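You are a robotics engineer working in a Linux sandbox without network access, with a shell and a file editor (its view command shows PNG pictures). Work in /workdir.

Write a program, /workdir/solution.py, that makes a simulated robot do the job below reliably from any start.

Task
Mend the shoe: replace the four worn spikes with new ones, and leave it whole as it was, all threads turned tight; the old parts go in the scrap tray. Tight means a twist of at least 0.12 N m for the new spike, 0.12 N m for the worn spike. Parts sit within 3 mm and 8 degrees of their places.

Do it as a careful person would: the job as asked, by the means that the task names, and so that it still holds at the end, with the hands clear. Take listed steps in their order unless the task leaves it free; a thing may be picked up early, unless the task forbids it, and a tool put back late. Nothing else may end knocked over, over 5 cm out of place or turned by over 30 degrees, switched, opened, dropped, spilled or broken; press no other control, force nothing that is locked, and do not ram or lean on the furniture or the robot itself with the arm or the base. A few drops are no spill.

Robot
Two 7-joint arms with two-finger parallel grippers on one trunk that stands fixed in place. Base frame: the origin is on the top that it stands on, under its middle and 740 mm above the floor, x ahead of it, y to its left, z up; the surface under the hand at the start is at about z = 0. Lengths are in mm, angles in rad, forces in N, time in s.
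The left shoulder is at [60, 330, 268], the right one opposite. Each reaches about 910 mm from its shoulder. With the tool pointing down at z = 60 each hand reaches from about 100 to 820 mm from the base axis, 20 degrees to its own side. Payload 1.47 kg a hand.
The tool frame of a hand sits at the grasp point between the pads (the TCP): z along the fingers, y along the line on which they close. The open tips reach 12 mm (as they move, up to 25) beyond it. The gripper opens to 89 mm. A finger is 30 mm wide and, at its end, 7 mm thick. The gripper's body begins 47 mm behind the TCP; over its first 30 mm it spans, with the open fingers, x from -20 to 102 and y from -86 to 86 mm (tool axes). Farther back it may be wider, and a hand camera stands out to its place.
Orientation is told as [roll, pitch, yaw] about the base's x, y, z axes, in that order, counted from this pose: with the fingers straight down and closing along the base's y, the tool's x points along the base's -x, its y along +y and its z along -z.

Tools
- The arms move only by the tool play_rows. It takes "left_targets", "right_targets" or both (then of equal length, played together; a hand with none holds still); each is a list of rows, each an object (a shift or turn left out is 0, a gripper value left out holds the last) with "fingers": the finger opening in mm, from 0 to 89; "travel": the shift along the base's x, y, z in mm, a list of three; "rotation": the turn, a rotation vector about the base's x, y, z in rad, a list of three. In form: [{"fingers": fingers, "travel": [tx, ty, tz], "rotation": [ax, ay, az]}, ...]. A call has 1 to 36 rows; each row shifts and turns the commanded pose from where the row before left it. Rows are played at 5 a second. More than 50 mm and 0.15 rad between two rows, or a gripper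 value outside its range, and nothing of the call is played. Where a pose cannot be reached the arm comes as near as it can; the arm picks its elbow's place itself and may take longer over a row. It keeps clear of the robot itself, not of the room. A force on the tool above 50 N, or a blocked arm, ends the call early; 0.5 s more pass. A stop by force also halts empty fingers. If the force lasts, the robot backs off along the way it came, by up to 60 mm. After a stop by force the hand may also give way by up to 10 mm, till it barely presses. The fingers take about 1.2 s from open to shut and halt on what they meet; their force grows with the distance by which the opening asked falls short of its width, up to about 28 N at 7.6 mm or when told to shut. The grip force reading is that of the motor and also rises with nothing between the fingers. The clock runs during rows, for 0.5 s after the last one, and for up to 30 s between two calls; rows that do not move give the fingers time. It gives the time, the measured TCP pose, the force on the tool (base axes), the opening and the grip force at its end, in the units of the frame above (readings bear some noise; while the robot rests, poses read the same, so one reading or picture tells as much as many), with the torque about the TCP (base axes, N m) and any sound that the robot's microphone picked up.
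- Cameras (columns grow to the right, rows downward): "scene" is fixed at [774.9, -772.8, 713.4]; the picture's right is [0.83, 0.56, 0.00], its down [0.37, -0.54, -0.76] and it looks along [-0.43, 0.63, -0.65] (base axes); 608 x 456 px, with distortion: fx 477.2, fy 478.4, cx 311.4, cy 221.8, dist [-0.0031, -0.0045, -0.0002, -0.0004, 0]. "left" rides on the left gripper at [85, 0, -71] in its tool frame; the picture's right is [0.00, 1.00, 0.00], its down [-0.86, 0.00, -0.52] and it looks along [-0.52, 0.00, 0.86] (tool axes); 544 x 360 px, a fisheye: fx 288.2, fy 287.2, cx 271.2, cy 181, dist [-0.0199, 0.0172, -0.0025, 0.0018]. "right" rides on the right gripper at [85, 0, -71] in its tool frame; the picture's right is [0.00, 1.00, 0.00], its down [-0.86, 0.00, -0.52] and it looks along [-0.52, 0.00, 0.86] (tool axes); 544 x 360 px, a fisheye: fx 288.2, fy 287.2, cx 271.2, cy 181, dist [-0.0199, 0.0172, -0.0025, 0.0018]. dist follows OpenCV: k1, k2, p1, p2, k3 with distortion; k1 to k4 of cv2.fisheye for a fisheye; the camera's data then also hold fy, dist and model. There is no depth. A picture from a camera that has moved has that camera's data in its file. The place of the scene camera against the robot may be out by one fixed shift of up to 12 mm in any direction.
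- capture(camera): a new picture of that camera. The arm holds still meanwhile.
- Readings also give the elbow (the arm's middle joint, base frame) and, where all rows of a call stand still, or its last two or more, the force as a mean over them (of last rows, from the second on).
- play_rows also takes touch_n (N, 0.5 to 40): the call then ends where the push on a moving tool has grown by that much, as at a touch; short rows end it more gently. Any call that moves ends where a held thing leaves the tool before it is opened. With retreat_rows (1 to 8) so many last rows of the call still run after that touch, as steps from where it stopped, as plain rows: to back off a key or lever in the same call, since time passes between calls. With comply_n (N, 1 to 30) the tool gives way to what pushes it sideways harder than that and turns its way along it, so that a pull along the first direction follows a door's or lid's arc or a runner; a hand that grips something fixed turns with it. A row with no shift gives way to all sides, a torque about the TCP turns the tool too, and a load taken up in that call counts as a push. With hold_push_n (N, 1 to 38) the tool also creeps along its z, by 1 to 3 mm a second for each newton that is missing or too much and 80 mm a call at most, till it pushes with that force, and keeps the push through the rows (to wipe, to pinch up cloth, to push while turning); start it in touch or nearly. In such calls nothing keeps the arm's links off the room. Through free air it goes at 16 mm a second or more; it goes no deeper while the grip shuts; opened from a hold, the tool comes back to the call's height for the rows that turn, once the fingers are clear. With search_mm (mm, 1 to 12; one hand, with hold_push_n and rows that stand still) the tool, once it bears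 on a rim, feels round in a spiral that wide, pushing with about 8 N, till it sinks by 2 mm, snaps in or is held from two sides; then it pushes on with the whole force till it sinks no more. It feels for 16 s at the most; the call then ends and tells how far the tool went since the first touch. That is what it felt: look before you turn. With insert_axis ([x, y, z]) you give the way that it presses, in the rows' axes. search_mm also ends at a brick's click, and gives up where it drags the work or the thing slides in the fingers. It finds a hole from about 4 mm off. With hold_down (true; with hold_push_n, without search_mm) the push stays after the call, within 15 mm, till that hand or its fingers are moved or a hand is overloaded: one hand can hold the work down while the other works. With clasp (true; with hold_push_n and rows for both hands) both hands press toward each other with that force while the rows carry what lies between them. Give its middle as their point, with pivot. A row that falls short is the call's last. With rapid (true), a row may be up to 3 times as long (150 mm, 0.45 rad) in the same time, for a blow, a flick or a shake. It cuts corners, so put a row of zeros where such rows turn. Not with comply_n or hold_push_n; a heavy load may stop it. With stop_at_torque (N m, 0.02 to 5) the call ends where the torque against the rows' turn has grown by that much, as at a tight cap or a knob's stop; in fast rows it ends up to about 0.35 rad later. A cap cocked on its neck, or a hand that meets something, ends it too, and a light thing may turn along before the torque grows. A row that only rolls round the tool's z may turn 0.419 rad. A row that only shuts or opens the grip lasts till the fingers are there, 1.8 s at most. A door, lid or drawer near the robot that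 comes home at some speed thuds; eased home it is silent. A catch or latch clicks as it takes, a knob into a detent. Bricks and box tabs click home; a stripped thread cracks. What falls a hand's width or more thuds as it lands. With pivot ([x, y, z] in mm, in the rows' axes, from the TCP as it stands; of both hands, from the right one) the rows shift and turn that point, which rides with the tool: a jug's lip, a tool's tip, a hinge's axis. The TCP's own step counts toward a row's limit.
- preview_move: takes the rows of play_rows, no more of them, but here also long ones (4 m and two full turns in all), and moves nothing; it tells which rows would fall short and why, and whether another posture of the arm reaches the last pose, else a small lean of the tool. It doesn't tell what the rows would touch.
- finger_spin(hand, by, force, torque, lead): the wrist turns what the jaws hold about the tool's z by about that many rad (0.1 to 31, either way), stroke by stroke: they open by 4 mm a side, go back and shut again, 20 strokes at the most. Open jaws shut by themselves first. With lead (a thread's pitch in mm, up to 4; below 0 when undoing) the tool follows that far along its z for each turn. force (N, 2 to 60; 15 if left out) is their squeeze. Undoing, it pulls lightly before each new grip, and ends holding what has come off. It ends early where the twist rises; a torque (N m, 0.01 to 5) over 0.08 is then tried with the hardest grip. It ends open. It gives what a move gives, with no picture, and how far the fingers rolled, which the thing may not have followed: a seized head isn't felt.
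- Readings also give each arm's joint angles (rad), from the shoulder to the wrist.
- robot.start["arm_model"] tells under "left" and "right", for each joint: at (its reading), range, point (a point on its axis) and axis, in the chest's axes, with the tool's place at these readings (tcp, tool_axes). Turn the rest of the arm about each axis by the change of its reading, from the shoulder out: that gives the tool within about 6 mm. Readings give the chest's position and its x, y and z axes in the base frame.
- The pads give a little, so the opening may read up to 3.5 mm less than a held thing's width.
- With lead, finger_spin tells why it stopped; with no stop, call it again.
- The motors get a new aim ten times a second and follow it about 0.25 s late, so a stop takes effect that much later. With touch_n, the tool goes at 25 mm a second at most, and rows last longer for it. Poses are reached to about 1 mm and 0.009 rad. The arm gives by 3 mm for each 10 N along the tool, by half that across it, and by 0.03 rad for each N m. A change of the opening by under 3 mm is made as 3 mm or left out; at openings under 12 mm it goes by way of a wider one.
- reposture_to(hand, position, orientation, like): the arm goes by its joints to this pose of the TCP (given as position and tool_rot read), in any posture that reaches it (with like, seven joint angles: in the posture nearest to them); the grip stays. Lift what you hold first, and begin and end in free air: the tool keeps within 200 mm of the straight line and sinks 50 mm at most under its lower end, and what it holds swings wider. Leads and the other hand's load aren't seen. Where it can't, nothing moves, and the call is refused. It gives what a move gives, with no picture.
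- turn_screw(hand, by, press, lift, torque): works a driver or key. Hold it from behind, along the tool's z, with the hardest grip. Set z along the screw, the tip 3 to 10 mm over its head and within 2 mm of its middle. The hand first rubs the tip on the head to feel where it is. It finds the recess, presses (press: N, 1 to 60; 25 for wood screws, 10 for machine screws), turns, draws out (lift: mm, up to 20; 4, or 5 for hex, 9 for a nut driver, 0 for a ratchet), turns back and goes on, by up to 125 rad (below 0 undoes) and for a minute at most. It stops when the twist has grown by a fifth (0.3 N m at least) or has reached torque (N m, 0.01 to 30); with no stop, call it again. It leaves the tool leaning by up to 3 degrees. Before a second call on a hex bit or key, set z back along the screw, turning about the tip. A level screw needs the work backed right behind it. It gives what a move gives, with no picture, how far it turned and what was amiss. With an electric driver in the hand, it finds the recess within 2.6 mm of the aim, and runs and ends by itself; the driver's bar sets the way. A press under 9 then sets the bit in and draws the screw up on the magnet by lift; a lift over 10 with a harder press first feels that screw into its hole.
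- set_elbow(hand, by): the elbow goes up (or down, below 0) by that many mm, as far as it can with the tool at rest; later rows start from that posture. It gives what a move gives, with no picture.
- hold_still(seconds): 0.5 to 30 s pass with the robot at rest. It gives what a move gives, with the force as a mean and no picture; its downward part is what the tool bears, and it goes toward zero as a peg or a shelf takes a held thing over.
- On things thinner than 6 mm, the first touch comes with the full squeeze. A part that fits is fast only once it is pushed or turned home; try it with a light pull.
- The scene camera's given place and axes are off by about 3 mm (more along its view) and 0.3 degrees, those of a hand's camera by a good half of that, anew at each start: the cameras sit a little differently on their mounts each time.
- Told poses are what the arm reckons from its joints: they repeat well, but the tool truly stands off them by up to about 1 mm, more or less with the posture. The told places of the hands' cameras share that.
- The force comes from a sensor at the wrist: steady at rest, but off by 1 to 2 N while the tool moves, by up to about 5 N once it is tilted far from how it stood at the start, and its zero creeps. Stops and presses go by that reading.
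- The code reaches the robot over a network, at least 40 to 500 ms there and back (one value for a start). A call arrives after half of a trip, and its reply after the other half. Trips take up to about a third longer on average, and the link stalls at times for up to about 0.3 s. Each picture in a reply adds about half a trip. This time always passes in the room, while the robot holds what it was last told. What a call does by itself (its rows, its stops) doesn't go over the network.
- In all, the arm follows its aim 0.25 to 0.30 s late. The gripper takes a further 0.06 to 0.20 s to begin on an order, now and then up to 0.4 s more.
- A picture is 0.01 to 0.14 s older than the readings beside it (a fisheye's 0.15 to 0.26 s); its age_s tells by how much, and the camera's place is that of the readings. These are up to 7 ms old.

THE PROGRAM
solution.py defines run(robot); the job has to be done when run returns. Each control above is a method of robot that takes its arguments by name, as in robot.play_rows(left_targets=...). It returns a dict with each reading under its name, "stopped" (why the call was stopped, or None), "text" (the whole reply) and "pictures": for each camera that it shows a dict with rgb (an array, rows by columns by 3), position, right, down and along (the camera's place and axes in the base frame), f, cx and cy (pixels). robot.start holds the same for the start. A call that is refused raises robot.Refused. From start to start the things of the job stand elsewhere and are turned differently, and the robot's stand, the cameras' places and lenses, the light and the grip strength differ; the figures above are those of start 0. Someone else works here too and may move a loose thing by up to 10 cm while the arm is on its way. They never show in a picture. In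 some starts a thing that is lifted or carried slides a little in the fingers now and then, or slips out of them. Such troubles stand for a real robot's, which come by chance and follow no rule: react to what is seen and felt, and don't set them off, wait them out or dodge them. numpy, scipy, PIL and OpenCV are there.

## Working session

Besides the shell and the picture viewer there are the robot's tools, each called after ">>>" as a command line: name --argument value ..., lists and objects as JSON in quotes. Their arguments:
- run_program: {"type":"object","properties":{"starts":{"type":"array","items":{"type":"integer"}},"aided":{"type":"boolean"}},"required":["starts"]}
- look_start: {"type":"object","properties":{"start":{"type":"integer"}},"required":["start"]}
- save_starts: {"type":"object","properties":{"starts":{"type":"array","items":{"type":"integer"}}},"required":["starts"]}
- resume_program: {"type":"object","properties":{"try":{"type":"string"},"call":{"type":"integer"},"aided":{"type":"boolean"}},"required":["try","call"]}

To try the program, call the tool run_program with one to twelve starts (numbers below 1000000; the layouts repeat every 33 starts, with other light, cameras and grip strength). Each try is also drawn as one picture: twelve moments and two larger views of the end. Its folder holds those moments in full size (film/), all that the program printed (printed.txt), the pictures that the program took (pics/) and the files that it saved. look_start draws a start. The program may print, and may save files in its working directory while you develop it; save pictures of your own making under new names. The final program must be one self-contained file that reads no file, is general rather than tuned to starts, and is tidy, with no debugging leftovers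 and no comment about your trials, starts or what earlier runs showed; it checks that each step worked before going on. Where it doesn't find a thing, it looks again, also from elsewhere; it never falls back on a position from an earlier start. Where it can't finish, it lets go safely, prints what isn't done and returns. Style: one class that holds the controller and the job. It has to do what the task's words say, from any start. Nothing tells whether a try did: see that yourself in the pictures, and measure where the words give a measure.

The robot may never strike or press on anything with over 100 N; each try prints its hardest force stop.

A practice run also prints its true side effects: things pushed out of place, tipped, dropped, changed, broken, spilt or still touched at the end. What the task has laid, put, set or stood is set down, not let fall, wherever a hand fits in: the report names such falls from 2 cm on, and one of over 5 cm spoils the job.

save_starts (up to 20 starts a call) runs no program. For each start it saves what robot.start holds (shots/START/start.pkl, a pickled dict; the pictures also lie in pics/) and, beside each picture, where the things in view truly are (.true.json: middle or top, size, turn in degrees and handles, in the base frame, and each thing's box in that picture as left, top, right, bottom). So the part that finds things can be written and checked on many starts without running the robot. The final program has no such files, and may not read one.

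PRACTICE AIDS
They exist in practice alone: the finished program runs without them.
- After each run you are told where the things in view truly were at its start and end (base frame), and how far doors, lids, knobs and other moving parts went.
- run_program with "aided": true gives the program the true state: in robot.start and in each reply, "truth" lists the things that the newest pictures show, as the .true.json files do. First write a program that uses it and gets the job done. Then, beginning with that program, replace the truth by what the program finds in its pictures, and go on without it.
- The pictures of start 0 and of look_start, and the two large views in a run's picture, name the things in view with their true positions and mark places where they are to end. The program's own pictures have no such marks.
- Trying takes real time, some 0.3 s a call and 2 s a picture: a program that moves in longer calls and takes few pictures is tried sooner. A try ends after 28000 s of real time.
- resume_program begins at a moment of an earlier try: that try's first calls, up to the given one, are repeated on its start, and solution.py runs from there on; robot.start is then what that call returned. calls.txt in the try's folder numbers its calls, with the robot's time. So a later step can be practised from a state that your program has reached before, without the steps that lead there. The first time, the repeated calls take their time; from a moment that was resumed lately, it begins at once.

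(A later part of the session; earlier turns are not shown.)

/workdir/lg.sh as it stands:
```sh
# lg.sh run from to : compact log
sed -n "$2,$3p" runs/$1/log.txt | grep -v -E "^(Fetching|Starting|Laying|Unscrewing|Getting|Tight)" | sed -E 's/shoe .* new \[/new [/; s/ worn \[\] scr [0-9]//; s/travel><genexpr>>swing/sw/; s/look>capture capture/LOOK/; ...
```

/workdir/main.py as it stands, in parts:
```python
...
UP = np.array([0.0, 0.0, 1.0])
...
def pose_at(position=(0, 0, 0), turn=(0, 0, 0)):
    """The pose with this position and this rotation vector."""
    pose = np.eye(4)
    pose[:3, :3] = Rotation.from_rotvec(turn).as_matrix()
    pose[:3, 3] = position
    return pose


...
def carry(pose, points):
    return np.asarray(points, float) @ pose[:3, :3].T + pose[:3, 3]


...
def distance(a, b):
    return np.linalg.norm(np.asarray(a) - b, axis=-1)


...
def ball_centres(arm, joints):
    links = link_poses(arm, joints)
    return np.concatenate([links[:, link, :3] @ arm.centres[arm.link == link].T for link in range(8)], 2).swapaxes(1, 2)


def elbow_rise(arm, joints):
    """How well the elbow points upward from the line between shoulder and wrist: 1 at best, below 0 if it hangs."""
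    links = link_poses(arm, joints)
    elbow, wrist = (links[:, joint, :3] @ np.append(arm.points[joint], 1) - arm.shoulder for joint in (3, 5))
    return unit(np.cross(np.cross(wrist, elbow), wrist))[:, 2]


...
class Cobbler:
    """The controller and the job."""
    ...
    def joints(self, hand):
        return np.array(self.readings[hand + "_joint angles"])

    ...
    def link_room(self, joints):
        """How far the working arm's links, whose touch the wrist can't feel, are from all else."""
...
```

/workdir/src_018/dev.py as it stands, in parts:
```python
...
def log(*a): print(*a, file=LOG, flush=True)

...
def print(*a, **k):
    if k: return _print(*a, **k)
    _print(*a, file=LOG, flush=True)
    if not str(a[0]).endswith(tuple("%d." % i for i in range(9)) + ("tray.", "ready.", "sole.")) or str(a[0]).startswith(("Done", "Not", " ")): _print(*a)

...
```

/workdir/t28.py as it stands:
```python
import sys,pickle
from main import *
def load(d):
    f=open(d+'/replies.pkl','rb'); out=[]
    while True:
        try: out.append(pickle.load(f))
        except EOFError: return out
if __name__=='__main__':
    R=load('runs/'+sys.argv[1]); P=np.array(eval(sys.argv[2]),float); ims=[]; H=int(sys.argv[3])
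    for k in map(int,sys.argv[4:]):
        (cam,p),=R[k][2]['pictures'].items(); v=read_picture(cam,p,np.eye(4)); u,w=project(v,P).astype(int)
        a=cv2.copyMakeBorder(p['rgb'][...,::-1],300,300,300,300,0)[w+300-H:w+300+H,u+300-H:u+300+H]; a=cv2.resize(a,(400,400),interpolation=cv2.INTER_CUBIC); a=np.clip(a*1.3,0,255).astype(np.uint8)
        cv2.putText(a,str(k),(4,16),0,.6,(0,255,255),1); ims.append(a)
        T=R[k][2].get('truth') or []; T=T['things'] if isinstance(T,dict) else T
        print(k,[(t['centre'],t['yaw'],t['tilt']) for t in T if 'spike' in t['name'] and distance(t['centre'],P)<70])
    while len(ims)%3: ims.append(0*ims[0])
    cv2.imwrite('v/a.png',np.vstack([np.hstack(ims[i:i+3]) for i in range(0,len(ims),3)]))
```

>>> run_program --starts '[71,49,50,51,52,54,56,57,60,61,63,64]' --aided true

```text
start 71: the program ran to its end; ended at 687 s after 365 calls; force stops 0; side effects: none; picture: runs/020_start71/film.png
truly, at the start (base frame, mm): new spike middle [121.0, -199.0, 7.0], turned 150.0 degrees; new spike middle [191.0, -287.0, 7.0], turned 136.0 degrees; new spike middle [363.0, -316.0, 141.0], turned 135.0 degrees; new spike middle [365.0, -240.0, 141.0], turned 135.0 degrees; new spike middle [389.0, -154.0, 7.0], turned 123.0 degrees; new spike middle [291.0, -173.0, 141.0], turned 135.0 degrees; new spike middle [255.0, -209.0, 141.0], turned 135.0 degrees; new spike middle [262.0, -18.0, 7.0], turned -158.0 degrees; worn spike middle [417.0, -327.0, 140.0], turned 135.0 degrees; worn spike middle [405.0, -274.0, 140.0], turned 135.0 degrees; worn spike middle [325.0, -280.0, 140.0], turned 135.0 degrees; worn spike middle [237.0, -156.0, 140.0], turned 135.0 degrees; scrap top [498.0, -377.0, 4.0], turned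 -4.0 degrees; scrap tray middle [498.0, -377.0, 15.0], turned -4.0 degrees
truly, at the end (base frame, mm): new spike middle [417.0, -327.0, 141.0], turned 173.0 degrees; new spike middle [325.0, -280.0, 141.0], turned 115.0 degrees; new spike middle [363.0, -316.0, 141.0], turned 135.0 degrees; new spike middle [365.0, -240.0, 141.0], turned 135.0 degrees; new spike middle [237.0, -156.0, 141.0], turned 146.0 degrees; new spike middle [291.0, -173.0, 141.0], turned 135.0 degrees; new spike middle [255.0, -209.0, 141.0], turned 135.0 degrees; new spike middle [405.0, -274.0, 141.0], turned -163.0 degrees; worn spike middle [535.0, -412.0, 10.0], turned 61.0 degrees; worn spike middle [462.0, -360.0, 11.0], turned -12.0 degrees; worn spike middle [535.0, -363.0, 10.0], turned 60.0 degrees; worn spike middle [496.0, -394.0, 10.0], turned -119.0 degrees; scrap top [499.0, -378.0, 4.0], turned -4.0 degrees
  That failed: there is no free way for the arm.
Checking the work.
Done: 4 spikes replaced and tight, the worn ones are in the tray.
sim time 687.1 calls 365 cpu 67

start 49: the program ran to its end; ended at 642 s after 330 calls; force stops 0; side effects: none; picture: runs/020_start49/film.png
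truly, at the start (base frame, mm): new spike middle [679.0, -446.0, 7.0], turned -71.0 degrees; new spike middle [430.0, -448.0, 7.0], turned 32.0 degrees; new spike middle [344.0, -179.0, 141.0], turned -45.0 degrees; new spike middle [342.0, -255.0, 141.0], turned -45.0 degrees; new spike middle [470.0, -165.0, 7.0], turned -115.0 degrees; new spike middle [416.0, -322.0, 141.0], turned -45.0 degrees; new spike middle [452.0, -286.0, 141.0], turned -45.0 degrees; new spike middle [516.0, -528.0, 7.0], turned 45.0 degrees; worn spike middle [290.0, -168.0, 140.0], turned -45.0 degrees; worn spike middle [303.0, -221.0, 140.0], turned -45.0 degrees; worn spike middle [382.0, -215.0, 140.0], turned -45.0 degrees; worn spike middle [470.0, -339.0, 140.0], turned -45.0 degrees; scrap top [191.0, -64.0, 4.0], turned -45.0 degrees; spike block middle [562.0, -435.0, 8.0], turned -45.0 degrees
truly, at the end (base frame, mm): new spike middle [290.0, -168.0, 141.0], turned 56.0 degrees; new spike middle [382.0, -215.0, 141.0], turned 102.0 degrees; new spike middle [344.0, -179.0, 141.0], turned -45.0 degrees; new spike middle [342.0, -255.0, 141.0], turned -45.0 degrees; new spike middle [470.0, -339.0, 141.0], turned -107.0 degrees; new spike middle [416.0, -322.0, 141.0], turned -45.0 degrees; new spike middle [452.0, -286.0, 141.0], turned -45.0 degrees; new spike middle [303.0, -221.0, 141.0], turned 129.0 degrees; worn spike middle [143.0, -61.0, 11.0], turned 134.0 degrees; worn spike middle [177.0, -26.0, 10.0], turned -179.0 degrees; worn spike middle [205.0, -100.0, 10.0], turned -165.0 degrees; worn spike middle [191.0, -64.0, 10.0], turned -30.0 degrees; scrap top [191.0, -63.0, 4.0], turned -45.0 degrees
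Checking the work.
Done: 4 spikes replaced and tight, the worn ones are in the tray.
sim time 642.2 calls 330 cpu 40

start 50: the program ran to its end; ended at 593 s after 330 calls; force stops 0; side effects: none; picture: runs/020_start50/film.png
truly, at the start (base frame, mm): new spike middle [665.0, -409.0, 7.0], turned -157.0 degrees; new spike middle [566.0, -286.0, 7.0], turned 21.0 degrees; new spike middle [344.0, -179.0, 141.0], turned -45.0 degrees; new spike middle [342.0, -255.0, 141.0], turned -45.0 degrees; new spike middle [413.0, -126.0, 7.0], turned -60.0 degrees; new spike middle [416.0, -322.0, 141.0], turned -45.0 degrees; new spike middle [453.0, -286.0, 141.0], turned -45.0 degrees; new spike middle [446.0, -446.0, 7.0], turned 169.0 degrees; worn spike middle [290.0, -168.0, 140.0], turned -45.0 degrees; worn spike middle [303.0, -221.0, 140.0], turned -45.0 degrees; worn spike middle [382.0, -215.0, 140.0], turned -45.0 degrees; worn spike middle [470.0, -339.0, 140.0], turned -45.0 degrees; scrap top [228.0, -120.0, 4.0], turned 129.0 degrees; spike block middle [562.0, -435.0, 8.0], turned -45.0 degrees; scrap tray middle [228.0, -120.0, 15.0], turned 129.0 degrees
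truly, at the end (base frame, mm): new spike middle [290.0, -168.0, 141.0], turned -74.0 degrees; new spike middle [382.0, -215.0, 141.0], turned 91.0 degrees; new spike middle [344.0, -179.0, 141.0], turned -45.0 degrees; new spike middle [342.0, -255.0, 141.0], turned -45.0 degrees; new spike middle [470.0, -339.0, 141.0], turned -64.0 degrees; new spike middle [416.0, -322.0, 141.0], turned -45.0 degrees; new spike middle [453.0, -286.0, 141.0], turned -45.0 degrees; new spike middle [303.0, -221.0, 141.0], turned -166.0 degrees; worn spike middle [240.0, -160.0, 10.0], turned -90.0 degrees; worn spike middle [254.0, -119.0, 11.0], turned 51.0 degrees; worn spike middle [206.0, -90.0, 10.0], turned -107.0 degrees; worn spike middle [215.0, -116.0, 10.0], turned -90.0 degrees; scrap top [228.0, -121.0, 4.0], turned 129.0 degrees
Checking the work.
Done: 4 spikes replaced and tight, the worn ones are in the tray.
sim time 593.4 calls 330 cpu 36

start 51: the program ran to its end; ended at 657 s after 349 calls; force stops 1, the hardest at 50 N; side effects: none; picture: runs/020_start51/film.png
truly, at the start (base frame, mm): new spike middle [362.0, -423.0, 7.0], turned 66.0 degrees; new spike middle [340.0, -534.0, 7.0], turned -72.0 degrees; new spike middle [267.0, -220.0, 141.0], turned -90.0 degrees; new spike middle [212.0, -272.0, 141.0], turned -90.0 degrees; new spike middle [217.0, -637.0, 7.0], turned 109.0 degrees; new spike middle [217.0, -372.0, 141.0], turned -90.0 degrees; new spike middle [268.0, -372.0, 141.0], turned -90.0 degrees; new spike middle [307.0, -428.0, 7.0], turned 17.0 degrees; worn spike middle [236.0, -174.0, 140.0], turned -90.0 degrees; worn spike middle [208.0, -220.0, 140.0], turned -90.0 degrees; worn spike middle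 [268.0, -272.0, 140.0], turned -90.0 degrees; worn spike middle [243.0, -422.0, 140.0], turned -90.0 degrees; scrap top [224.0, -80.0, 4.0], turned 149.0 degrees; scrap tray middle [224.0, -80.0, 15.0], turned 149.0 degrees; spike block middle [240.0, -555.0, 8.0], turned -90.0 degrees
truly, at the end (base frame, mm): new spike middle [268.0, -272.0, 141.0], turned 88.0 degrees; new spike middle [208.0, -220.0, 141.0], turned -23.0 degrees; new spike middle [267.0, -220.0, 141.0], turned -90.0 degrees; new spike middle [212.0, -272.0, 141.0], turned -90.0 degrees; new spike middle [236.0, -174.0, 141.0], turned -176.0 degrees; new spike middle [217.0, -372.0, 141.0], turned -90.0 degrees; new spike middle [268.0, -372.0, 141.0], turned -90.0 degrees; new spike middle [243.0, -422.0, 141.0], turned 96.0 degrees; worn spike middle [248.0, -113.0, 11.0], turned -138.0 degrees; worn spike middle [192.0, -100.0, 10.0], turned 0.0 degrees; worn spike middle [177.0, -52.0, 10.0], turned 106.0 degrees; worn spike middle [231.0, -67.0, 10.0], turned -45.0 degrees; scrap top [224.0, -80.0, 4.0], turned 149.0 degrees; mug middle [530.0, 620.0, 48.0], turned -50.0 degrees; heel grips carton middle [660.0, 280.0, 28.0], turned -84.0 degrees; shaft shims carton middle [670.0, 650.0, 28.0], turned -95.0 degrees
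Checking the work.
Done: 4 spikes replaced and tight, the worn ones are in the tray.
sim time 656.7 calls 349 cpu 56

start 52: the program ran to its end; ended at 1021 s after 476 calls; force stops 0; side effects: none; picture: runs/020_start52/film.png
truly, at the start (base frame, mm): new spike middle [358.0, -388.0, 7.0], turned 40.0 degrees; new spike middle [527.0, -493.0, 7.0], turned 80.0 degrees; new spike middle [274.0, -108.0, 141.0], turned -45.0 degrees; new spike middle [271.0, -184.0, 141.0], turned -45.0 degrees; new spike middle [240.0, -256.0, 7.0], turned 2.0 degrees; new spike middle [346.0, -251.0, 141.0], turned -45.0 degrees; new spike middle [382.0, -215.0, 141.0], turned -45.0 degrees; new spike middle [455.0, -281.0, 7.0], turned 52.0 degrees; worn spike middle [219.0, -98.0, 140.0], turned -45.0 degrees; worn spike middle [232.0, -150.0, 140.0], turned -45.0 degrees; worn spike middle [311.0, -144.0, 140.0], turned -45.0 degrees; worn spike middle [399.0, -268.0, 140.0], turned -45.0 degrees; scrap top [190.0, -66.0, 4.0], turned 138.0 degrees; scrap tray middle [190.0, -66.0, 15.0], turned 138.0 degrees
truly, at the end (base frame, mm): new spike middle [311.0, -144.0, 141.0], turned 63.0 degrees; new spike middle [232.0, -150.0, 141.0], turned 117.0 degrees; new spike middle [274.0, -108.0, 141.0], turned -45.0 degrees; new spike middle [271.0, -184.0, 141.0], turned -45.0 degrees; new spike middle [219.0, -98.0, 141.0], turned 15.0 degrees; new spike middle [346.0, -251.0, 141.0], turned -45.0 degrees; new spike middle [382.0, -215.0, 141.0], turned -45.0 degrees; new spike middle [399.0, -268.0, 141.0], turned 66.0 degrees; worn spike middle [172.0, -30.0, 11.0], turned -140.0 degrees; worn spike middle [204.0, -56.0, 11.0], turned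 -109.0 degrees; worn spike middle [156.0, -42.0, 11.0], turned 78.0 degrees
  That failed: a finger met something beside the spike.
  That failed: the spike has slipped out of the fingers.
  That failed: a finger met something beside the spike.
Looking for a worn spike: there is no free way for the arm.
  That failed: a worn spike is nowhere to be seen.
Checking the work.
Checking the work.
Done: 4 spikes replaced and tight, the worn ones are in the tray.
sim time 1020.9 calls 476 cpu 103

start 54: the program ran to its end; ended at 677 s after 337 calls; force stops 0; side effects: none; picture: runs/020_start54/film.png
truly, at the start (base frame, mm): new spike middle [449.0, -173.0, 7.0], turned 28.0 degrees; new spike middle [534.0, -451.0, 7.0], turned 6.0 degrees; new spike middle [274.0, -108.0, 141.0], turned -45.0 degrees; new spike middle [271.0, -184.0, 141.0], turned -45.0 degrees; new spike middle [494.0, -480.0, 7.0], turned -64.0 degrees; new spike middle [346.0, -251.0, 141.0], turned -45.0 degrees; new spike middle [382.0, -215.0, 141.0], turned -45.0 degrees; new spike middle [422.0, -463.0, 7.0], turned -143.0 degrees; worn spike middle [219.0, -98.0, 140.0], turned -45.0 degrees; worn spike middle [232.0, -150.0, 140.0], turned -45.0 degrees; worn spike middle [311.0, -144.0, 140.0], turned -45.0 degrees; worn spike middle [399.0, -268.0, 140.0], turned -45.0 degrees; scrap top [194.0, -53.0, 4.0], turned 22.0 degrees; spike block middle [491.0, -364.0, 8.0], turned -45.0 degrees; scrap tray middle [194.0, -53.0, 15.0], turned 22.0 degrees
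truly, at the end (base frame, mm): new spike middle [311.0, -144.0, 141.0], turned 22.0 degrees; new spike middle [219.0, -98.0, 141.0], turned 42.0 degrees; new spike middle [274.0, -108.0, 141.0], turned -45.0 degrees; new spike middle [271.0, -184.0, 141.0], turned -45.0 degrees; new spike middle [232.0, -150.0, 141.0], turned -11.0 degrees; new spike middle [346.0, -251.0, 141.0], turned -45.0 degrees; new spike middle [382.0, -215.0, 141.0], turned -45.0 degrees; new spike middle [399.0, -268.0, 141.0], turned -29.0 degrees; worn spike middle [197.0, -55.0, 11.0], turned -123.0 degrees; worn spike middle [222.0, -24.0, 10.0], turned -120.0 degrees; worn spike middle [171.0, -44.0, 11.0], turned -43.0 degrees; scrap top [193.0, -51.0, 4.0], turned 22.0 degrees
Checking the work.
Done: 4 spikes replaced and tight, the worn ones are in the tray.
sim time 676.9 calls 337 cpu 48

start 56: the program ran to its end; ended at 647 s after 340 calls; force stops 0; side effects: none; picture: runs/020_start56/film.png
truly, at the start (base frame, mm): new spike middle [413.0, -130.0, 7.0], turned -122.0 degrees; new spike middle [375.0, -382.0, 7.0], turned -83.0 degrees; new spike middle [274.0, -108.0, 141.0], turned -45.0 degrees; new spike middle [271.0, -184.0, 141.0], turned -45.0 degrees; new spike middle [374.0, -97.0, 7.0], turned -136.0 degrees; new spike middle [346.0, -251.0, 141.0], turned -45.0 degrees; new spike middle [382.0, -215.0, 141.0], turned -45.0 degrees; new spike middle [224.0, -281.0, 7.0], turned -56.0 degrees; worn spike middle [219.0, -98.0, 140.0], turned -45.0 degrees; worn spike middle [232.0, -150.0, 140.0], turned -45.0 degrees; worn spike middle [311.0, -144.0, 140.0], turned -45.0 degrees; worn spike middle [399.0, -268.0, 140.0],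 turned -45.0 degrees; scrap top [148.0, -38.0, 4.0], turned 52.0 degrees; spike block middle [491.0, -364.0, 8.0], turned -45.0 degrees
truly, at the end (base frame, mm): new spike middle [219.0, -98.0, 141.0], turned -87.0 degrees; new spike middle [232.0, -150.0, 141.0], turned 85.0 degrees; new spike middle [274.0, -108.0, 141.0], turned -45.0 degrees; new spike middle [271.0, -184.0, 141.0], turned -45.0 degrees; new spike middle [399.0, -268.0, 141.0], turned -164.0 degrees; new spike middle [346.0, -251.0, 141.0], turned -45.0 degrees; new spike middle [382.0, -215.0, 141.0], turned -45.0 degrees; new spike middle [311.0, -144.0, 141.0], turned -27.0 degrees; worn spike middle [147.0, -14.0, 10.0], turned 165.0 degrees; worn spike middle [197.0, -29.0, 10.0], turned 60.0 degrees; worn spike middle [115.0, -56.0, 10.0], turned 136.0 degrees; worn spike middle [168.0, -57.0, 10.0], turned -104.0 degrees; scrap top [149.0, -38.0, 4.0], turned 52.0 degrees
Checking the work.
Done: 4 spikes replaced and tight, the worn ones are in the tray.
sim time 647.2 calls 340 cpu 42

start 57: the program ran to its end; ended at 698 s after 379 calls; force stops 0; side effects: none; picture: runs/020_start57/film.png
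truly, at the start (base frame, mm): new spike middle [327.0, -112.0, 7.0], turned -41.0 degrees; new spike middle [268.0, -90.0, 7.0], turned 95.0 degrees; new spike middle [363.0, -316.0, 141.0], turned 135.0 degrees; new spike middle [365.0, -240.0, 141.0], turned 135.0 degrees; new spike middle [115.0, -181.0, 7.0], turned 144.0 degrees; new spike middle [291.0, -173.0, 141.0], turned 135.0 degrees; new spike middle [255.0, -209.0, 141.0], turned 135.0 degrees; new spike middle [125.0, 54.0, 7.0], turned 63.0 degrees; worn spike middle [417.0, -327.0, 140.0], turned 135.0 degrees; worn spike middle [405.0, -274.0, 140.0], turned 135.0 degrees; worn spike middle [325.0, -280.0, 140.0], turned 135.0 degrees; worn spike middle [237.0, -156.0, 140.0], turned 135.0 degrees; scrap top [516.0, -431.0, 4.0], turned 135.0 degrees; scrap tray middle [516.0, -431.0, 15.0], turned 135.0 degrees
truly, at the end (base frame, mm): new spike middle [237.0, -156.0, 141.0], turned -20.0 degrees; new spike middle [405.0, -274.0, 141.0], turned -22.0 degrees; new spike middle [363.0, -316.0, 141.0], turned 135.0 degrees; new spike middle [365.0, -240.0, 141.0], turned 135.0 degrees; new spike middle [325.0, -280.0, 141.0], turned -138.0 degrees; new spike middle [291.0, -173.0, 141.0], turned 135.0 degrees; new spike middle [255.0, -209.0, 141.0], turned 135.0 degrees; new spike middle [417.0, -327.0, 141.0], turned 41.0 degrees; worn spike middle [517.0, -485.0, 10.0], turned 93.0 degrees; worn spike middle [556.0, -447.0, 10.0], turned -17.0 degrees; worn spike middle [477.0, -419.0, 10.0], turned 0.0 degrees; worn spike middle [519.0, -432.0, 10.0], turned 31.0 degrees; scrap top [517.0, -431.0, 4.0], turned 135.0 degrees; toe guards carton middle [325.0, -848.0, 28.0], turned 133.0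 degrees; heel grips carton middle [439.0, -947.0, 28.0], turned 141.0 degrees
  That failed: there is no free way for the arm.
Checking the work.
Done: 4 spikes replaced and tight, the worn ones are in the tray.
sim time 697.6 calls 379 cpu 69

start 60: the program ran to its end; ended at 729 s after 356 calls; force stops 0; side effects: none; picture: runs/020_start60/film.png
truly, at the start (base frame, mm): new spike middle [364.0, -91.0, 7.0], turned 151.0 degrees; new spike middle [597.0, -336.0, 7.0], turned 134.0 degrees; new spike middle [274.0, -108.0, 141.0], turned -45.0 degrees; new spike middle [271.0, -184.0, 141.0], turned -45.0 degrees; new spike middle [218.0, -271.0, 7.0], turned -176.0 degrees; new spike middle [346.0, -251.0, 141.0], turned -45.0 degrees; new spike middle [382.0, -215.0, 141.0], turned -45.0 degrees; new spike middle [436.0, -136.0, 7.0], turned -112.0 degrees; worn spike middle [219.0, -98.0, 140.0], turned -45.0 degrees; worn spike middle [232.0, -150.0, 140.0], turned -45.0 degrees; worn spike middle [311.0, -144.0, 140.0], turned -45.0 degrees; worn spike middle [399.0, -268.0, 140.0], turned -45.0 degrees; scrap top [166.0, -57.0, 4.0], turned 101.0 degrees; scrap tray middle [166.0, -57.0, 15.0], turned 101.0 degrees; spike block middle [491.0, -364.0, 8.0], turned -45.0 degrees
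truly, at the end (base frame, mm): new spike middle [399.0, -268.0, 141.0], turned 96.0 degrees; new spike middle [219.0, -98.0, 141.0], turned -129.0 degrees; new spike middle [274.0, -108.0, 141.0], turned -45.0 degrees; new spike middle [271.0, -184.0, 141.0], turned -45.0 degrees; new spike middle [311.0, -144.0, 141.0], turned -167.0 degrees; new spike middle [346.0, -251.0, 141.0], turned -45.0 degrees; new spike middle [382.0, -215.0, 141.0], turned -45.0 degrees; new spike middle [232.0, -150.0, 141.0], turned -135.0 degrees; worn spike middle [155.0, -79.0, 10.0], turned 60.0 degrees; shaft shims carton middle [-56.0, 792.0, 28.0], turned -50.0 degrees; parts block middle [-615.0, 757.0, 7.0], turned -45.0 degrees
Checking the work.
Done: 4 spikes replaced and tight, the worn ones are in the tray.
sim time 729.1 calls 356 cpu 51

start 61: the program ran to its end; ended at 692 s after 360 calls; force stops 0; side effects: pressed on wallx+ with the arm or base; picture: runs/020_start61/film.png
truly, at the start (base frame, mm): new spike middle [169.0, 80.0, 7.0], turned 171.0 degrees; new spike middle [120.0, -97.0, 7.0], turned -124.0 degrees; new spike middle [387.0, 221.0, 141.0], turned -135.0 degrees; new spike middle [311.0, 224.0, 141.0], turned -135.0 degrees; new spike middle [383.0, -20.0, 7.0], turned -22.0 degrees; new spike middle [244.0, 149.0, 141.0], turned -135.0 degrees; new spike middle [280.0, 113.0, 141.0], turned -135.0 degrees; new spike middle [81.0, 116.0, 7.0], turned -157.0 degrees; worn spike middle [397.0, 276.0, 140.0], turned -135.0 degrees; worn spike middle [345.0, 263.0, 140.0], turned -135.0 degrees; worn spike middle [351.0, 184.0, 140.0], turned -135.0 degrees; worn spike middle [227.0, 96.0, 140.0], turned -135.0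 degrees; scrap top [478.0, 300.0, 4.0], turned -17.0 degrees; spike block middle [290.0, -10.0, 8.0], turned -134.0 degrees; scrap tray middle [478.0, 300.0, 15.0], turned -17.0 degrees
truly, at the end (base frame, mm): new spike middle [351.0, 184.0, 141.0], turned -91.0 degrees; new spike middle [397.0, 276.0, 141.0], turned -38.0 degrees; new spike middle [387.0, 221.0, 141.0], turned -135.0 degrees; new spike middle [311.0, 224.0, 141.0], turned -135.0 degrees; new spike middle [227.0, 96.0, 141.0], turned -90.0 degrees; new spike middle [244.0, 149.0, 141.0], turned -135.0 degrees; new spike middle [280.0, 113.0, 141.0], turned -135.0 degrees; new spike middle [345.0, 263.0, 141.0], turned 177.0 degrees; worn spike middle [504.0, 329.0, 11.0], turned 95.0 degrees; worn spike middle [467.0, 266.0, 10.0], turned 91.0 degrees; worn spike middle [464.0, 316.0, 10.0], turned -119.0 degrees; worn spike middle [513.0, 285.0, 10.0], turned 121.0 degrees; scrap top [478.0, 300.0, 4.0], turned -17.0 degrees
  That failed: the hand met something on its way.
Checking the work.
Done: 4 spikes replaced and tight, the worn ones are in the tray.
sim time 691.6 calls 360 cpu 43

start 63: the program ran to its end; ended at 824 s after 400 calls; force stops 0; side effects: none; picture: runs/020_start63/film.png
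truly, at the start (base frame, mm): new spike middle [386.0, -177.0, 7.0], turned 126.0 degrees; new spike middle [270.0, -24.0, 7.0], turned 140.0 degrees; new spike middle [363.0, -316.0, 141.0], turned 135.0 degrees; new spike middle [365.0, -240.0, 141.0], turned 135.0 degrees; new spike middle [150.0, -204.0, 7.0], turned -94.0 degrees; new spike middle [291.0, -173.0, 141.0], turned 135.0 degrees; new spike middle [255.0, -209.0, 141.0], turned 135.0 degrees; new spike middle [83.0, 29.0, 7.0], turned -94.0 degrees; worn spike middle [417.0, -327.0, 140.0], turned 135.0 degrees; worn spike middle [405.0, -274.0, 140.0], turned 135.0 degrees; worn spike middle [325.0, -280.0, 140.0], turned 135.0 degrees; worn spike middle [237.0, -156.0, 140.0], turned 135.0 degrees; scrap top [508.0, -350.0, 4.0], turned 60.0 degrees; scrap tray middle [508.0, -350.0, 15.0], turned 60.0 degrees; spike block middle [145.0, -60.0, 8.0], turned 135.0 degrees; toe guards carton middle [325.0, -848.0, 28.0], turned 133.0 degrees
truly, at the end (base frame, mm): new spike middle [237.0, -156.0, 141.0], turned 163.0 degrees; new spike middle [325.0, -280.0, 141.0], turned 118.0 degrees; new spike middle [363.0, -316.0, 141.0], turned 135.0 degrees; new spike middle [365.0, -240.0, 141.0], turned 135.0 degrees; new spike middle [405.0, -274.0, 141.0], turned 123.0 degrees; new spike middle [291.0, -173.0, 141.0], turned 135.0 degrees; new spike middle [255.0, -209.0, 141.0], turned 135.0 degrees; new spike middle [417.0, -327.0, 141.0], turned -155.0 degrees; worn spike middle [490.0, -319.0, 11.0], turned -46.0 degrees; worn spike middle [477.0, -375.0, 10.0], turned -29.0 degrees; worn spike middle [535.0, -301.0, 10.0], turned 151.0 degrees; worn spike middle [527.0, -362.0, 10.0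], turned -105.0 degrees; scrap top [510.0, -350.0, 4.0], turned 60.0 degrees; toe guards carton middle [325.0, -848.0, 28.0], turned 133.0 degrees; heel grips carton middle [439.0, -947.0, 28.0], turned 141.0 degrees
  That failed: the fingers didn't close on a spike's rim.
Checking the work.
Done: 4 spikes replaced and tight, the worn ones are in the tray.
sim time 824.3 calls 400 cpu 65

start 64: the program ran to its end; ended at 721 s after 353 calls; force stops 0; side effects: none; picture: runs/020_start64/film.png
truly, at the start (base frame, mm): new spike middle [57.0, -144.0, 7.0], turned 24.0 degrees; new spike middle [74.0, 46.0, 7.0], turned 6.0 degrees; new spike middle [363.0, -316.0, 141.0], turned 135.0 degrees; new spike middle [365.0, -240.0, 141.0], turned 135.0 degrees; new spike middle [352.0, -119.0, 7.0], turned 130.0 degrees; new spike middle [291.0, -173.0, 141.0], turned 135.0 degrees; new spike middle [255.0, -209.0, 141.0], turned 135.0 degrees; new spike middle [150.0, 27.0, 7.0], turned -129.0 degrees; worn spike middle [417.0, -327.0, 140.0], turned 135.0 degrees; worn spike middle [405.0, -274.0, 140.0], turned 135.0 degrees; worn spike middle [325.0, -280.0, 140.0], turned 135.0 degrees; worn spike middle [237.0, -156.0, 140.0], turned 135.0 degrees; scrap top [496.0, -362.0, 4.0], turned -149.0 degrees; spike block middle [244.0, -18.0, 8.0], turned 113.0 degrees; scrap tray middle [496.0, -362.0, 15.0], turned -149.0 degrees
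truly, at the end (base frame, mm): new spike middle [325.0, -280.0, 141.0], turned 97.0 degrees; new spike middle [417.0, -327.0, 141.0], turned -110.0 degrees; new spike middle [363.0, -316.0, 141.0], turned 135.0 degrees; new spike middle [365.0, -240.0, 141.0], turned 135.0 degrees; new spike middle [237.0, -156.0, 141.0], turned 138.0 degrees; new spike middle [291.0, -173.0, 141.0], turned 135.0 degrees; new spike middle [255.0, -209.0, 141.0], turned 135.0 degrees; new spike middle [405.0, -274.0, 141.0], turned -111.0 degrees; worn spike middle [479.0, -332.0, 10.0], turned -29.0 degrees; worn spike middle [534.0, -319.0, 10.0], turned -30.0 degrees; worn spike middle [474.0, -392.0, 10.0], turned -29.0 degrees; worn spike middle [521.0, -366.0, 10.0], turned -104.0 degrees; scrap top [497.0, -362.0, 4.0], turned -149.0 degrees; duct tape middle [-346.0, -134.0, 24.0], turned 135.0 degrees
  That failed: there is no free way for the arm.
Checking the work.
Done: 4 spikes replaced and tight, the worn ones are in the tray.
sim time 721.2 calls 353 cpu 65
```

```bash
cd /workdir; cat mock_a.txt | cut -c1-150; grep -n "met something" runs/020_start61/log.txt; n=$(grep -n "met something" runs/020_start61/log.txt | head -1 | cut -d: -f1); sh lg.sh 020_start61 $((n-12)) $((n+14)) 260; cat runs/020_start61/printed.txt | tail -5
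```

```text
0 OK  sim 682s calls 354 pics 42 minclear 14.1 falls [] cpu 42s
1 OK  sim 658s calls 339 pics 34 minclear 10.1 falls [] cpu 54s
2 OK  sim 679s calls 355 pics 39 minclear 14.1 falls [] cpu 43s
3 OK  sim 615s calls 324 pics 33 minclear 7.2 falls [] cpu 161s
4 OK  sim 652s calls 342 pics 37 minclear 7.2 falls [] cpu 63s
5 OK  sim 708s calls 361 pics 41 minclear 12.9 falls [] cpu 63s
       That failed: there is no free way for the arm.
6 OK  sim 710s calls 366 pics 42 minclear 6.4 falls [] cpu 65s
       That failed: there is no free way for the arm.
7 OK  sim 753s calls 380 pics 43 minclear 11.7 falls [] cpu 55s
8 OK  sim 696s calls 354 pics 37 minclear 6.5 falls [] cpu 59s
9 OK  sim 615s calls 322 pics 33 minclear 12.3 falls [] cpu 46s
10 OK  sim 685s calls 353 pics 36 minclear 9.0 falls [] cpu 55s
11 OK  sim 1048s calls 491 pics 144 minclear 6.5 falls [] cpu 135s
       That failed: a worn spike is nowhere to be seen.
       That failed: a worn spike is nowhere to be seen.
       That failed: a worn spike is nowhere to be seen.
       That failed: a worn spike is nowhere to be seen.
       That failed: a worn spike is nowhere to be seen.
     Not done: 1 worn spike(s) not seen in the tray.
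12 OK  sim 645s calls 334 pics 34 minclear 10.9 falls [] cpu 40s
13 OK  sim 726s calls 359 pics 39 minclear 8.6 falls [] cpu 47s
14 OK  sim 633s calls 333 pics 33 minclear 7.8 falls [] cpu 43s
15 OK  sim 785s calls 395 pics 47 minclear 7.9 falls [] cpu 51s
16 OK  sim 627s calls 326 pics 34 minclear 14.1 falls [] cpu 35s
17 OK  sim 626s calls 328 pics 34 minclear 14.1 falls [] cpu 35s
18 OK  sim 654s calls 341 pics 36 minclear 17.7 falls [] cpu 43s
19 OK  sim 923s calls 438 pics 110 minclear 7.0 falls [] cpu 109s
       That failed: a worn spike is nowhere to be seen.
       That failed: a worn spike is nowhere to be seen.
       That failed: a worn spike is nowhere to be seen.
     Not done: 2 worn spike(s) not seen in the tray.
20 OK  sim 801s calls 404 pics 54 minclear 14.1 falls [] cpu 79s
       That failed: there is no free way for the arm.
387:  That failed: the hand met something on its way.
291 <genexpr>>swing>reposture r   t 563.9 p [132.9, -75.6, 132] F [0, 0, 0] w 35.6 q [0.993, -0.33, 0.251, 2.627, 0.143, 1.138, 0.089] 
292 look_at>LOOK right
   new [[119, -97, 7]]
   locate 1 [119.56 -95.89   7.  ] tilt 0 misfit 0.040 floor 0.0 truth [120, -97, 7] tilt 0 err [-0.44  1.11  0.  ]
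293 <genexpr>>swing>reposture r   t 567.5 p [116.8, 113.9, 234.9] F [0, 0.4, 0] w 35.6 q [0.072, 0.236, 1.59, 1.997, -0.482, 1.328, 1.389] 
294 <genexpr>>swing>reposture r   t 569.4 p [150.7, -75.9, 131.4] F [-0.2, 0, 0.2] w 35.6 q [-0.878, 0.463, 2.272, 2.599, -0.511, 1.246, 1.731] 
295 <genexpr>>swing>reposture r   t 570.7 p [120, -95.8, 89.7] F [0.2, 0.2, 0.4] w 35.6 q [-1.15, 0.77, 2.327, 2.965, -0.703, 0.899, 2.089] 
296 fetch>move r 1x{'travel': [-0.44, -0.09, -0.2]} {'touch_n': 10.0} t 571.5 p [120.1, -95.5, 89.7] F [0.2, 0.3, 0.3] w 35.6  
297 fetch>LOOK right
   new [[119, -97, 7]]
   locate 2 [119.82 -97.28   7.  ] tilt 0 misfit 0.041 floor 0.0 truth [120, -97, 7] tilt 0 err [-0.18 -0.28  0.  ]
298 fetch>pick_up>move r 5x{'travel': [-0.06, -0.36, -8.04]} {'touch_n': 10.0} t 574.3 p [129.5, -91.7, 92.3] F [-1.2, -0.5, 0.7] w 35.6  ['the right forearm leant on something, up to 332 N', 'hardest press of base, trunk or arm so far: 325 N', 'stops so far: 
  That failed: the hand met something on its way.
299 back_off>release r 1x{'fingers': 36.0}  t 575.1 p [128, -88.9, 94.7] F [0.1, -0.1, -0.1] w 35.6  ['the right forearm leant on something, up to 7 N', 'hardest press of base, trunk or arm so far: 325 N', 'stops so far: 1']
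300 back_off>withdraw r 2x{'travel': [0, -0.09, 10]} {'touch_n': 10.0} t 577.6 p [131.3, -89.4, 107.2] F [0.2, 0.1, 0] w 35.6  ['the right forearm leant on something, up to 98 N', 'hardest press of base, trunk or arm so far: 325 N', 'stops so far: 2', 'stopped
301 back_off>withdraw r 1x{'travel': [-3.29, 0.31, 7.5], 'rotation': [0.01, 0.02, 0]} {'touch_n': 10.0} t 578.5 p [127.5, -89.3, 114.9] F [-0.1, 0, 0.1] w 35.6  ['hardest press of base, trunk or arm so far: 325 N', 'stops so far: 2']
302 back_off>LOOK scene
   new [[120, -97, 7]]
303 back_off>LOOK right
   new [[119, -97, 7]]
== FAILED
== fetching a new spike for socket 8
304 <genexpr>>swing>reposture r   t 581.8 p [112.6, -85, 133.9] F [0.4, 0.1, -0.2] w 35.6 q [-1.237, 0.782, 2.56, 2.885, -0.476, 1.007, 2.787] ['hardest press of base, trunk or arm so far: 325 N', 'stops so far: 2']
305 look_at>LOOK right
   new [[119, -97, 7]]
   locate 1 [119.44 -97.43   7.  ] tilt 0 misfit 0.040 floor 0.0 truth [120, -97, 7] tilt 0 err [-0.56 -0.43  0.  ]
  That failed: the hand met something on its way.
Checking the work.
Done: 4 spikes replaced and tight, the worn ones are in the tray.
sim time 691.6 calls 360 cpu 43
```

```bash
cd /workdir; grep -n -i "50 N\|above 50\|overload\|force on the tool was\|too" runs/020_start51/log.txt | cut -c1-400 | head; grep -n "stopped" runs/020_start51/log.txt | grep -v "changed by as much\|torque" | cut -c1-420
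```

```text
30:19 unscrew>straddle>feel_toward r 13x{'travel': [0.0, 0.01, -1.45]} {'touch_n': 3.0} t 61.9 p [243.7, -422.2, 162.4] r [0.002, 0.0, 1.309] F [-0.4, 0.2, 0.8] Tz 0.01 w 35.9  ["stopped in row 11 (right hand): the force on the tool changed by as much as was asked; the commanded pose now lies on the row's line, as far along as the tool g"]
55:41 scrap>put_down>feel_toward r 26x{'travel': [0.01, -0.0, -1.44]} {'touch_n': 3.0} t 102.5 p [231.3, -67.3, 34.7] r [0.0, -0.007, -2.095] F [-0.3, -0.1, 0.4] Tz 0.01 w 24.1  ["stopped in row 15 (right hand): the force on the tool changed by as much as was asked; the commanded pose now lies on the row's line, as far along as the tool g"]
84:59 set_aside>put_down>feel_toward r 26x{'travel': [0.03, 0.04, -1.45]} {'touch_n': 3.0} t 134.2 p [470.6, -478.6, 30.9] r [-0.004, -0.611, -2.092] F [-0.1, 0.2, 0.6] Tz 0.01 w 24.4  ["stopped in row 17 (right hand): the force on the tool changed by as much as was asked; the commanded pose now lies on the row's line, as far along as the tool g"]
114:77 insert>start_thread>feel_toward r 11x{'travel': [0.06, 0.01, -1.38]} {'touch_n': 3.0} t 163.2 p [244.6, -421.6, 166.7] r [0.002, -0.001, -2.88] F [0.0, 0.1, 0.5] Tz 0.0 w 24.4  ["stopped in row 9 (right hand): the force on the tool changed by as much as was asked; the commanded pose now lies on the row's line, as far along as the tool go"]
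115:78 insert>start_thread r 2x{} {'hold_push_n': 8, 'search_mm': 5} t 167.9 p [244.8, -421.7, 166.4] r [-0.002, -0.009, -2.894] F [-0.5, -0.6, 0.1] Tz 0.0 w 24.4  ['the right tool went since the first touch: [0.2, 0.0, -0.3]', 'stopped in row 2 (right hand): it sank and bears again, or is held from two sides; the commanded pose is now the measured one']
124:87 tighten>straddle>feel_toward r 13x{'travel': [-0.04, -0.04, -1.46]} {'touch_n': 3.0} t 182.7 p [243.1, -422.1, 162.7] r [-0.003, 0.004, -2.882] F [-0.6, 0.2, 0.7] Tz -0.01 w 35.9  ["stopped in row 11 (right hand): the force on the tool changed by as much as was asked; the commanded pose now lies on the row's line, as far along as the tool g"]
148:108 unscrew>straddle>feel_toward r 13x{'travel': [-0.04, 0.0, -1.42]} {'touch_n': 3.0} t 219.6 p [268.7, -272.3, 162.7] r [-0.001, 0.003, -2.873] F [-0.7, 0.2, 0.6] Tz -0.01 w 35.5  ["stopped in row 12 (right hand): the force on the tool changed by as much as was asked; the commanded pose now lies on the row's line, as far along as the tool g"]
173:130 scrap>put_down>feel_toward r 26x{'travel': [-0.01, 0.02, -1.48]} {'touch_n': 3.0} t 258.9 p [182.6, -55.3, 34.8] r [-0.002, -0.18, 2.619] F [-0.3, -0.1, 0.8] Tz 0.0 w 24.1  ["stopped in row 14 (right hand): the force on the tool changed by as much as was asked; the commanded pose now lies on the row's line, as far along as the tool g"]
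210:154 insert>start_thread>feel_toward r 11x{'travel': [-0.01, 0.01, -1.42]} {'touch_n': 3.0} t 296.7 p [268.6, -272.6, 166.9] r [-0.005, -0.002, 2.616] F [-1.3, -0.3, 0.2] Tz 0.02 w 24.4  ["stopped in row 9 (right hand): the force on the tool changed by as much as was asked; the commanded pose now lies on the row's line, as far along as the tool go"]
211:155 insert>start_thread r 2x{} {'hold_push_n': 8, 'search_mm': 5} t 301.6 p [268.4, -272.8, 166.5] r [-0.019, 0.0, 2.616] F [-0.6, 0.6, 0.3] Tz 0.02 w 24.4  ['the right tool went since the first touch: [-0.2, -0.2, -0.3]', 'stopped in row 2 (right hand): it sank and bears again, or is held from two sides; the commanded pose is now the measured one']
115:78 insert>start_thread r 2x{} {'hold_push_n': 8, 'search_mm': 5} t 167.9 p [244.8, -421.7, 166.4] r [-0.002, -0.009, -2.894] F [-0.5, -0.6, 0.1] Tz 0.0 w 24.4  ['the right tool went since the first touch: [0.2, 0.0, -0.3]', 'stopped in row 2 (right hand): it sank and bears again, or is held from two sides; the commanded pose is now the measured one']
211:155 insert>start_thread r 2x{} {'hold_push_n': 8, 'search_mm': 5} t 301.6 p [268.4, -272.8, 166.5] r [-0.019, 0.0, 2.616] F [-0.6, 0.6, 0.3] Tz 0.02 w 24.4  ['the right tool went since the first touch: [-0.2, -0.2, -0.3]', 'stopped in row 2 (right hand): it sank and bears again, or is held from two sides; the commanded pose is now the measured one']
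310:235 insert>start_thread r 2x{} {'hold_push_n': 8, 'search_mm': 5} t 441.0 p [209.0, -219.9, 168.9] r [-0.005, 0.001, -2.88] F [-0.4, 1.6, 0.6] Tz -0.01 w 24.1  ['the right tool went since the first touch: [-0.1, -0.3, 0.0]', 'stopped in row 2 (right hand): it sank and bears again, or is held from two sides; the commanded pose is now the measured one']
403:309 insert>start_thread>feel_toward r 11x{'travel': [-0.0, -0.04, -1.49]} {'touch_n': 3.0} t 569.7 p [235.7, -174.3, 166.7] r [-0.001, 0.009, -0.527] F [2.0, 1.5, 0.2] Tz -0.01 w 24.8  ['stops so far: 1, the hardest at 50 N', 'stopped in row 8 (right hand): the force on the tool passed its limit at 50 N (the readings are from after the stop); the commanded pose is now the measured one']
```

```bash
cd /workdir; cat > t47.py <<'EOF'
import sys,re,types
from t28 import *
np.set_printoptions(precision=2,suppress=True,linewidth=200)
d='runs/'+sys.argv[1]; R=load(d); L=open(d+'/log.txt').read()
m=re.findall(r'shoe \[\s*([-\d.]+)\s+([-\d.]+)\s*\] ([-\d.]+)',L)[-1]
c=Cobbler(types.SimpleNamespace(start=R[0])); c.shoe=pose_at((float(m[0]),float(m[1]),0),np.radians(float(m[2]))*UP)
for k in range(int(sys.argv[2]),int(sys.argv[3])+1):
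    r=R[k]
    if r[0] in('capture','refused'): continue
    c.readings=r[2]; h=c.hand=r[1].get('hand') or ('left' if 'left_targets' in r[1] else 'right'); a=c.arms[h]; q=c.joints(h)
    C=ball_centres(a,q[None])[0]; S=carry(np.linalg.inv(c.shoe),C); i=np.argmax(S[:,0]+a.radius)
    aa,bb=a.pairs; D=distance(C[aa],C[bb])-a.radius[aa]-a.radius[bb]; j=D.argmin()
    print(k,r[0][:4],q,'elbow',r[2][h+'_elbow'],'maxx %.0f L%d'%(S[i,0]+a.radius[i],a.link[i]),'self %.0f L%d-L%d'%(D[j],a.link[aa[j]],a.link[bb[j]]),'room %.0f'%c.link_room(q[None])[0],'rise %.2f'%elbow_rise(a,q[None])[0])
    if os.environ.get('T') if (os:=__import__('os')) else 0: print('    ',[l for l in r[2]['text'].split('\n') if not l.startswith(('left_','right_','chest','time','truth'))])
print(c.arms[h].limits)
EOF
T=1 python t47.py 020_start61 293 304 | cut -c1-700
```

```text
293 repo [ 0.07  0.24  1.59  2.   -0.48  1.33  1.39] elbow [123.2, -273.0, 553.1] maxx 499 L0 self 130 L7-L5 room 68 rise 0.85
     []
294 repo [-0.88  0.46  2.27  2.6  -0.51  1.25  1.73] elbow [155.0, -382.1, 545.0] maxx 499 L0 self 96 L5-L2 room 68 rise 0.85
     []
295 repo [-1.15  0.77  2.33  2.96 -0.7   0.9   2.09] elbow [166.8, -477.1, 504.0] maxx 516 L2 self 36 L5-L2 room 18 rise 0.78
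     []
296 play [-1.15  0.77  2.33  2.96 -0.7   0.9   2.09] elbow [168.0, -476.0, 503.9] maxx 515 L2 self 36 L5-L2 room 19 rise 0.79
     ["right joints allow a turn about the tool's z of: [1.396, -5.585]"]
298 play [-0.93  0.96  2.09  2.91 -0.94  1.09  2.26] elbow [230.9, -484.1, 457.2] maxx 499 L0 self 35 L5-L2 room -21 rise 0.61
     ["right joints allow a turn about the tool's z of: [1.396, -5.585]", 'the right forearm leant on something, up to 332 N', 'hardest press of base, trunk or arm so far: 325 N', 'stops so far: 1', 'stopped in row 1 (right hand): the arm was blocked (forearm on something outside); the commanded pose is now the measured one']
299 play [-0.93  0.97  2.09  2.91 -0.94  1.09  2.26] elbow [231.9, -485.1, 455.0] maxx 499 L0 self 36 L5-L2 room -21 rise 0.61
     ["right joints allow a turn about the tool's z of: [1.396, -5.585]", 'the right forearm leant on something, up to 7 N', 'hardest press of base, trunk or arm so far: 325 N', 'stops so far: 1']
300 play [-0.98  0.94  2.18  2.89 -0.86  1.1   2.22] elbow [219.0, -488.1, 464.0] maxx 499 L0 self 42 L5-L2 room -16 rise 0.63
     ["right joints allow a turn about the tool's z of: [1.396, -5.585]", 'the right forearm leant on something, up to 98 N', 'hardest press of base, trunk or arm so far: 325 N', 'stops so far: 2', 'stopped in row 2 (right hand): the arm was blocked (forearm on something outside); the commanded pose is now the measured one']
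301 play [-0.98  0.98  2.2   2.89 -0.83  1.13  2.21] elbow [219.9, -494.0, 457.9] maxx 499 L2 self 43 L5-L2 room -20 rise 0.60
     ["right joints allow a turn about the tool's z of: [1.396, -5.585]", 'hardest press of base, trunk or arm so far: 325 N', 'stops so far: 2']
304 repo [-1.24  0.78  2.56  2.88 -0.48  1.01  2.79] elbow [145.3, -486.0, 507.1] maxx 528 L2 self 62 L5-L2 room 29 rise 0.76
     ['hardest press of base, trunk or arm so far: 325 N', 'stops so far: 2']
[[-3.05 -1.85 -3.05 -0.05 -3.05 -1.66 -3.05]
 [ 3.05  1.85  3.05  3.16  3.05  3.11  3.05]]
```

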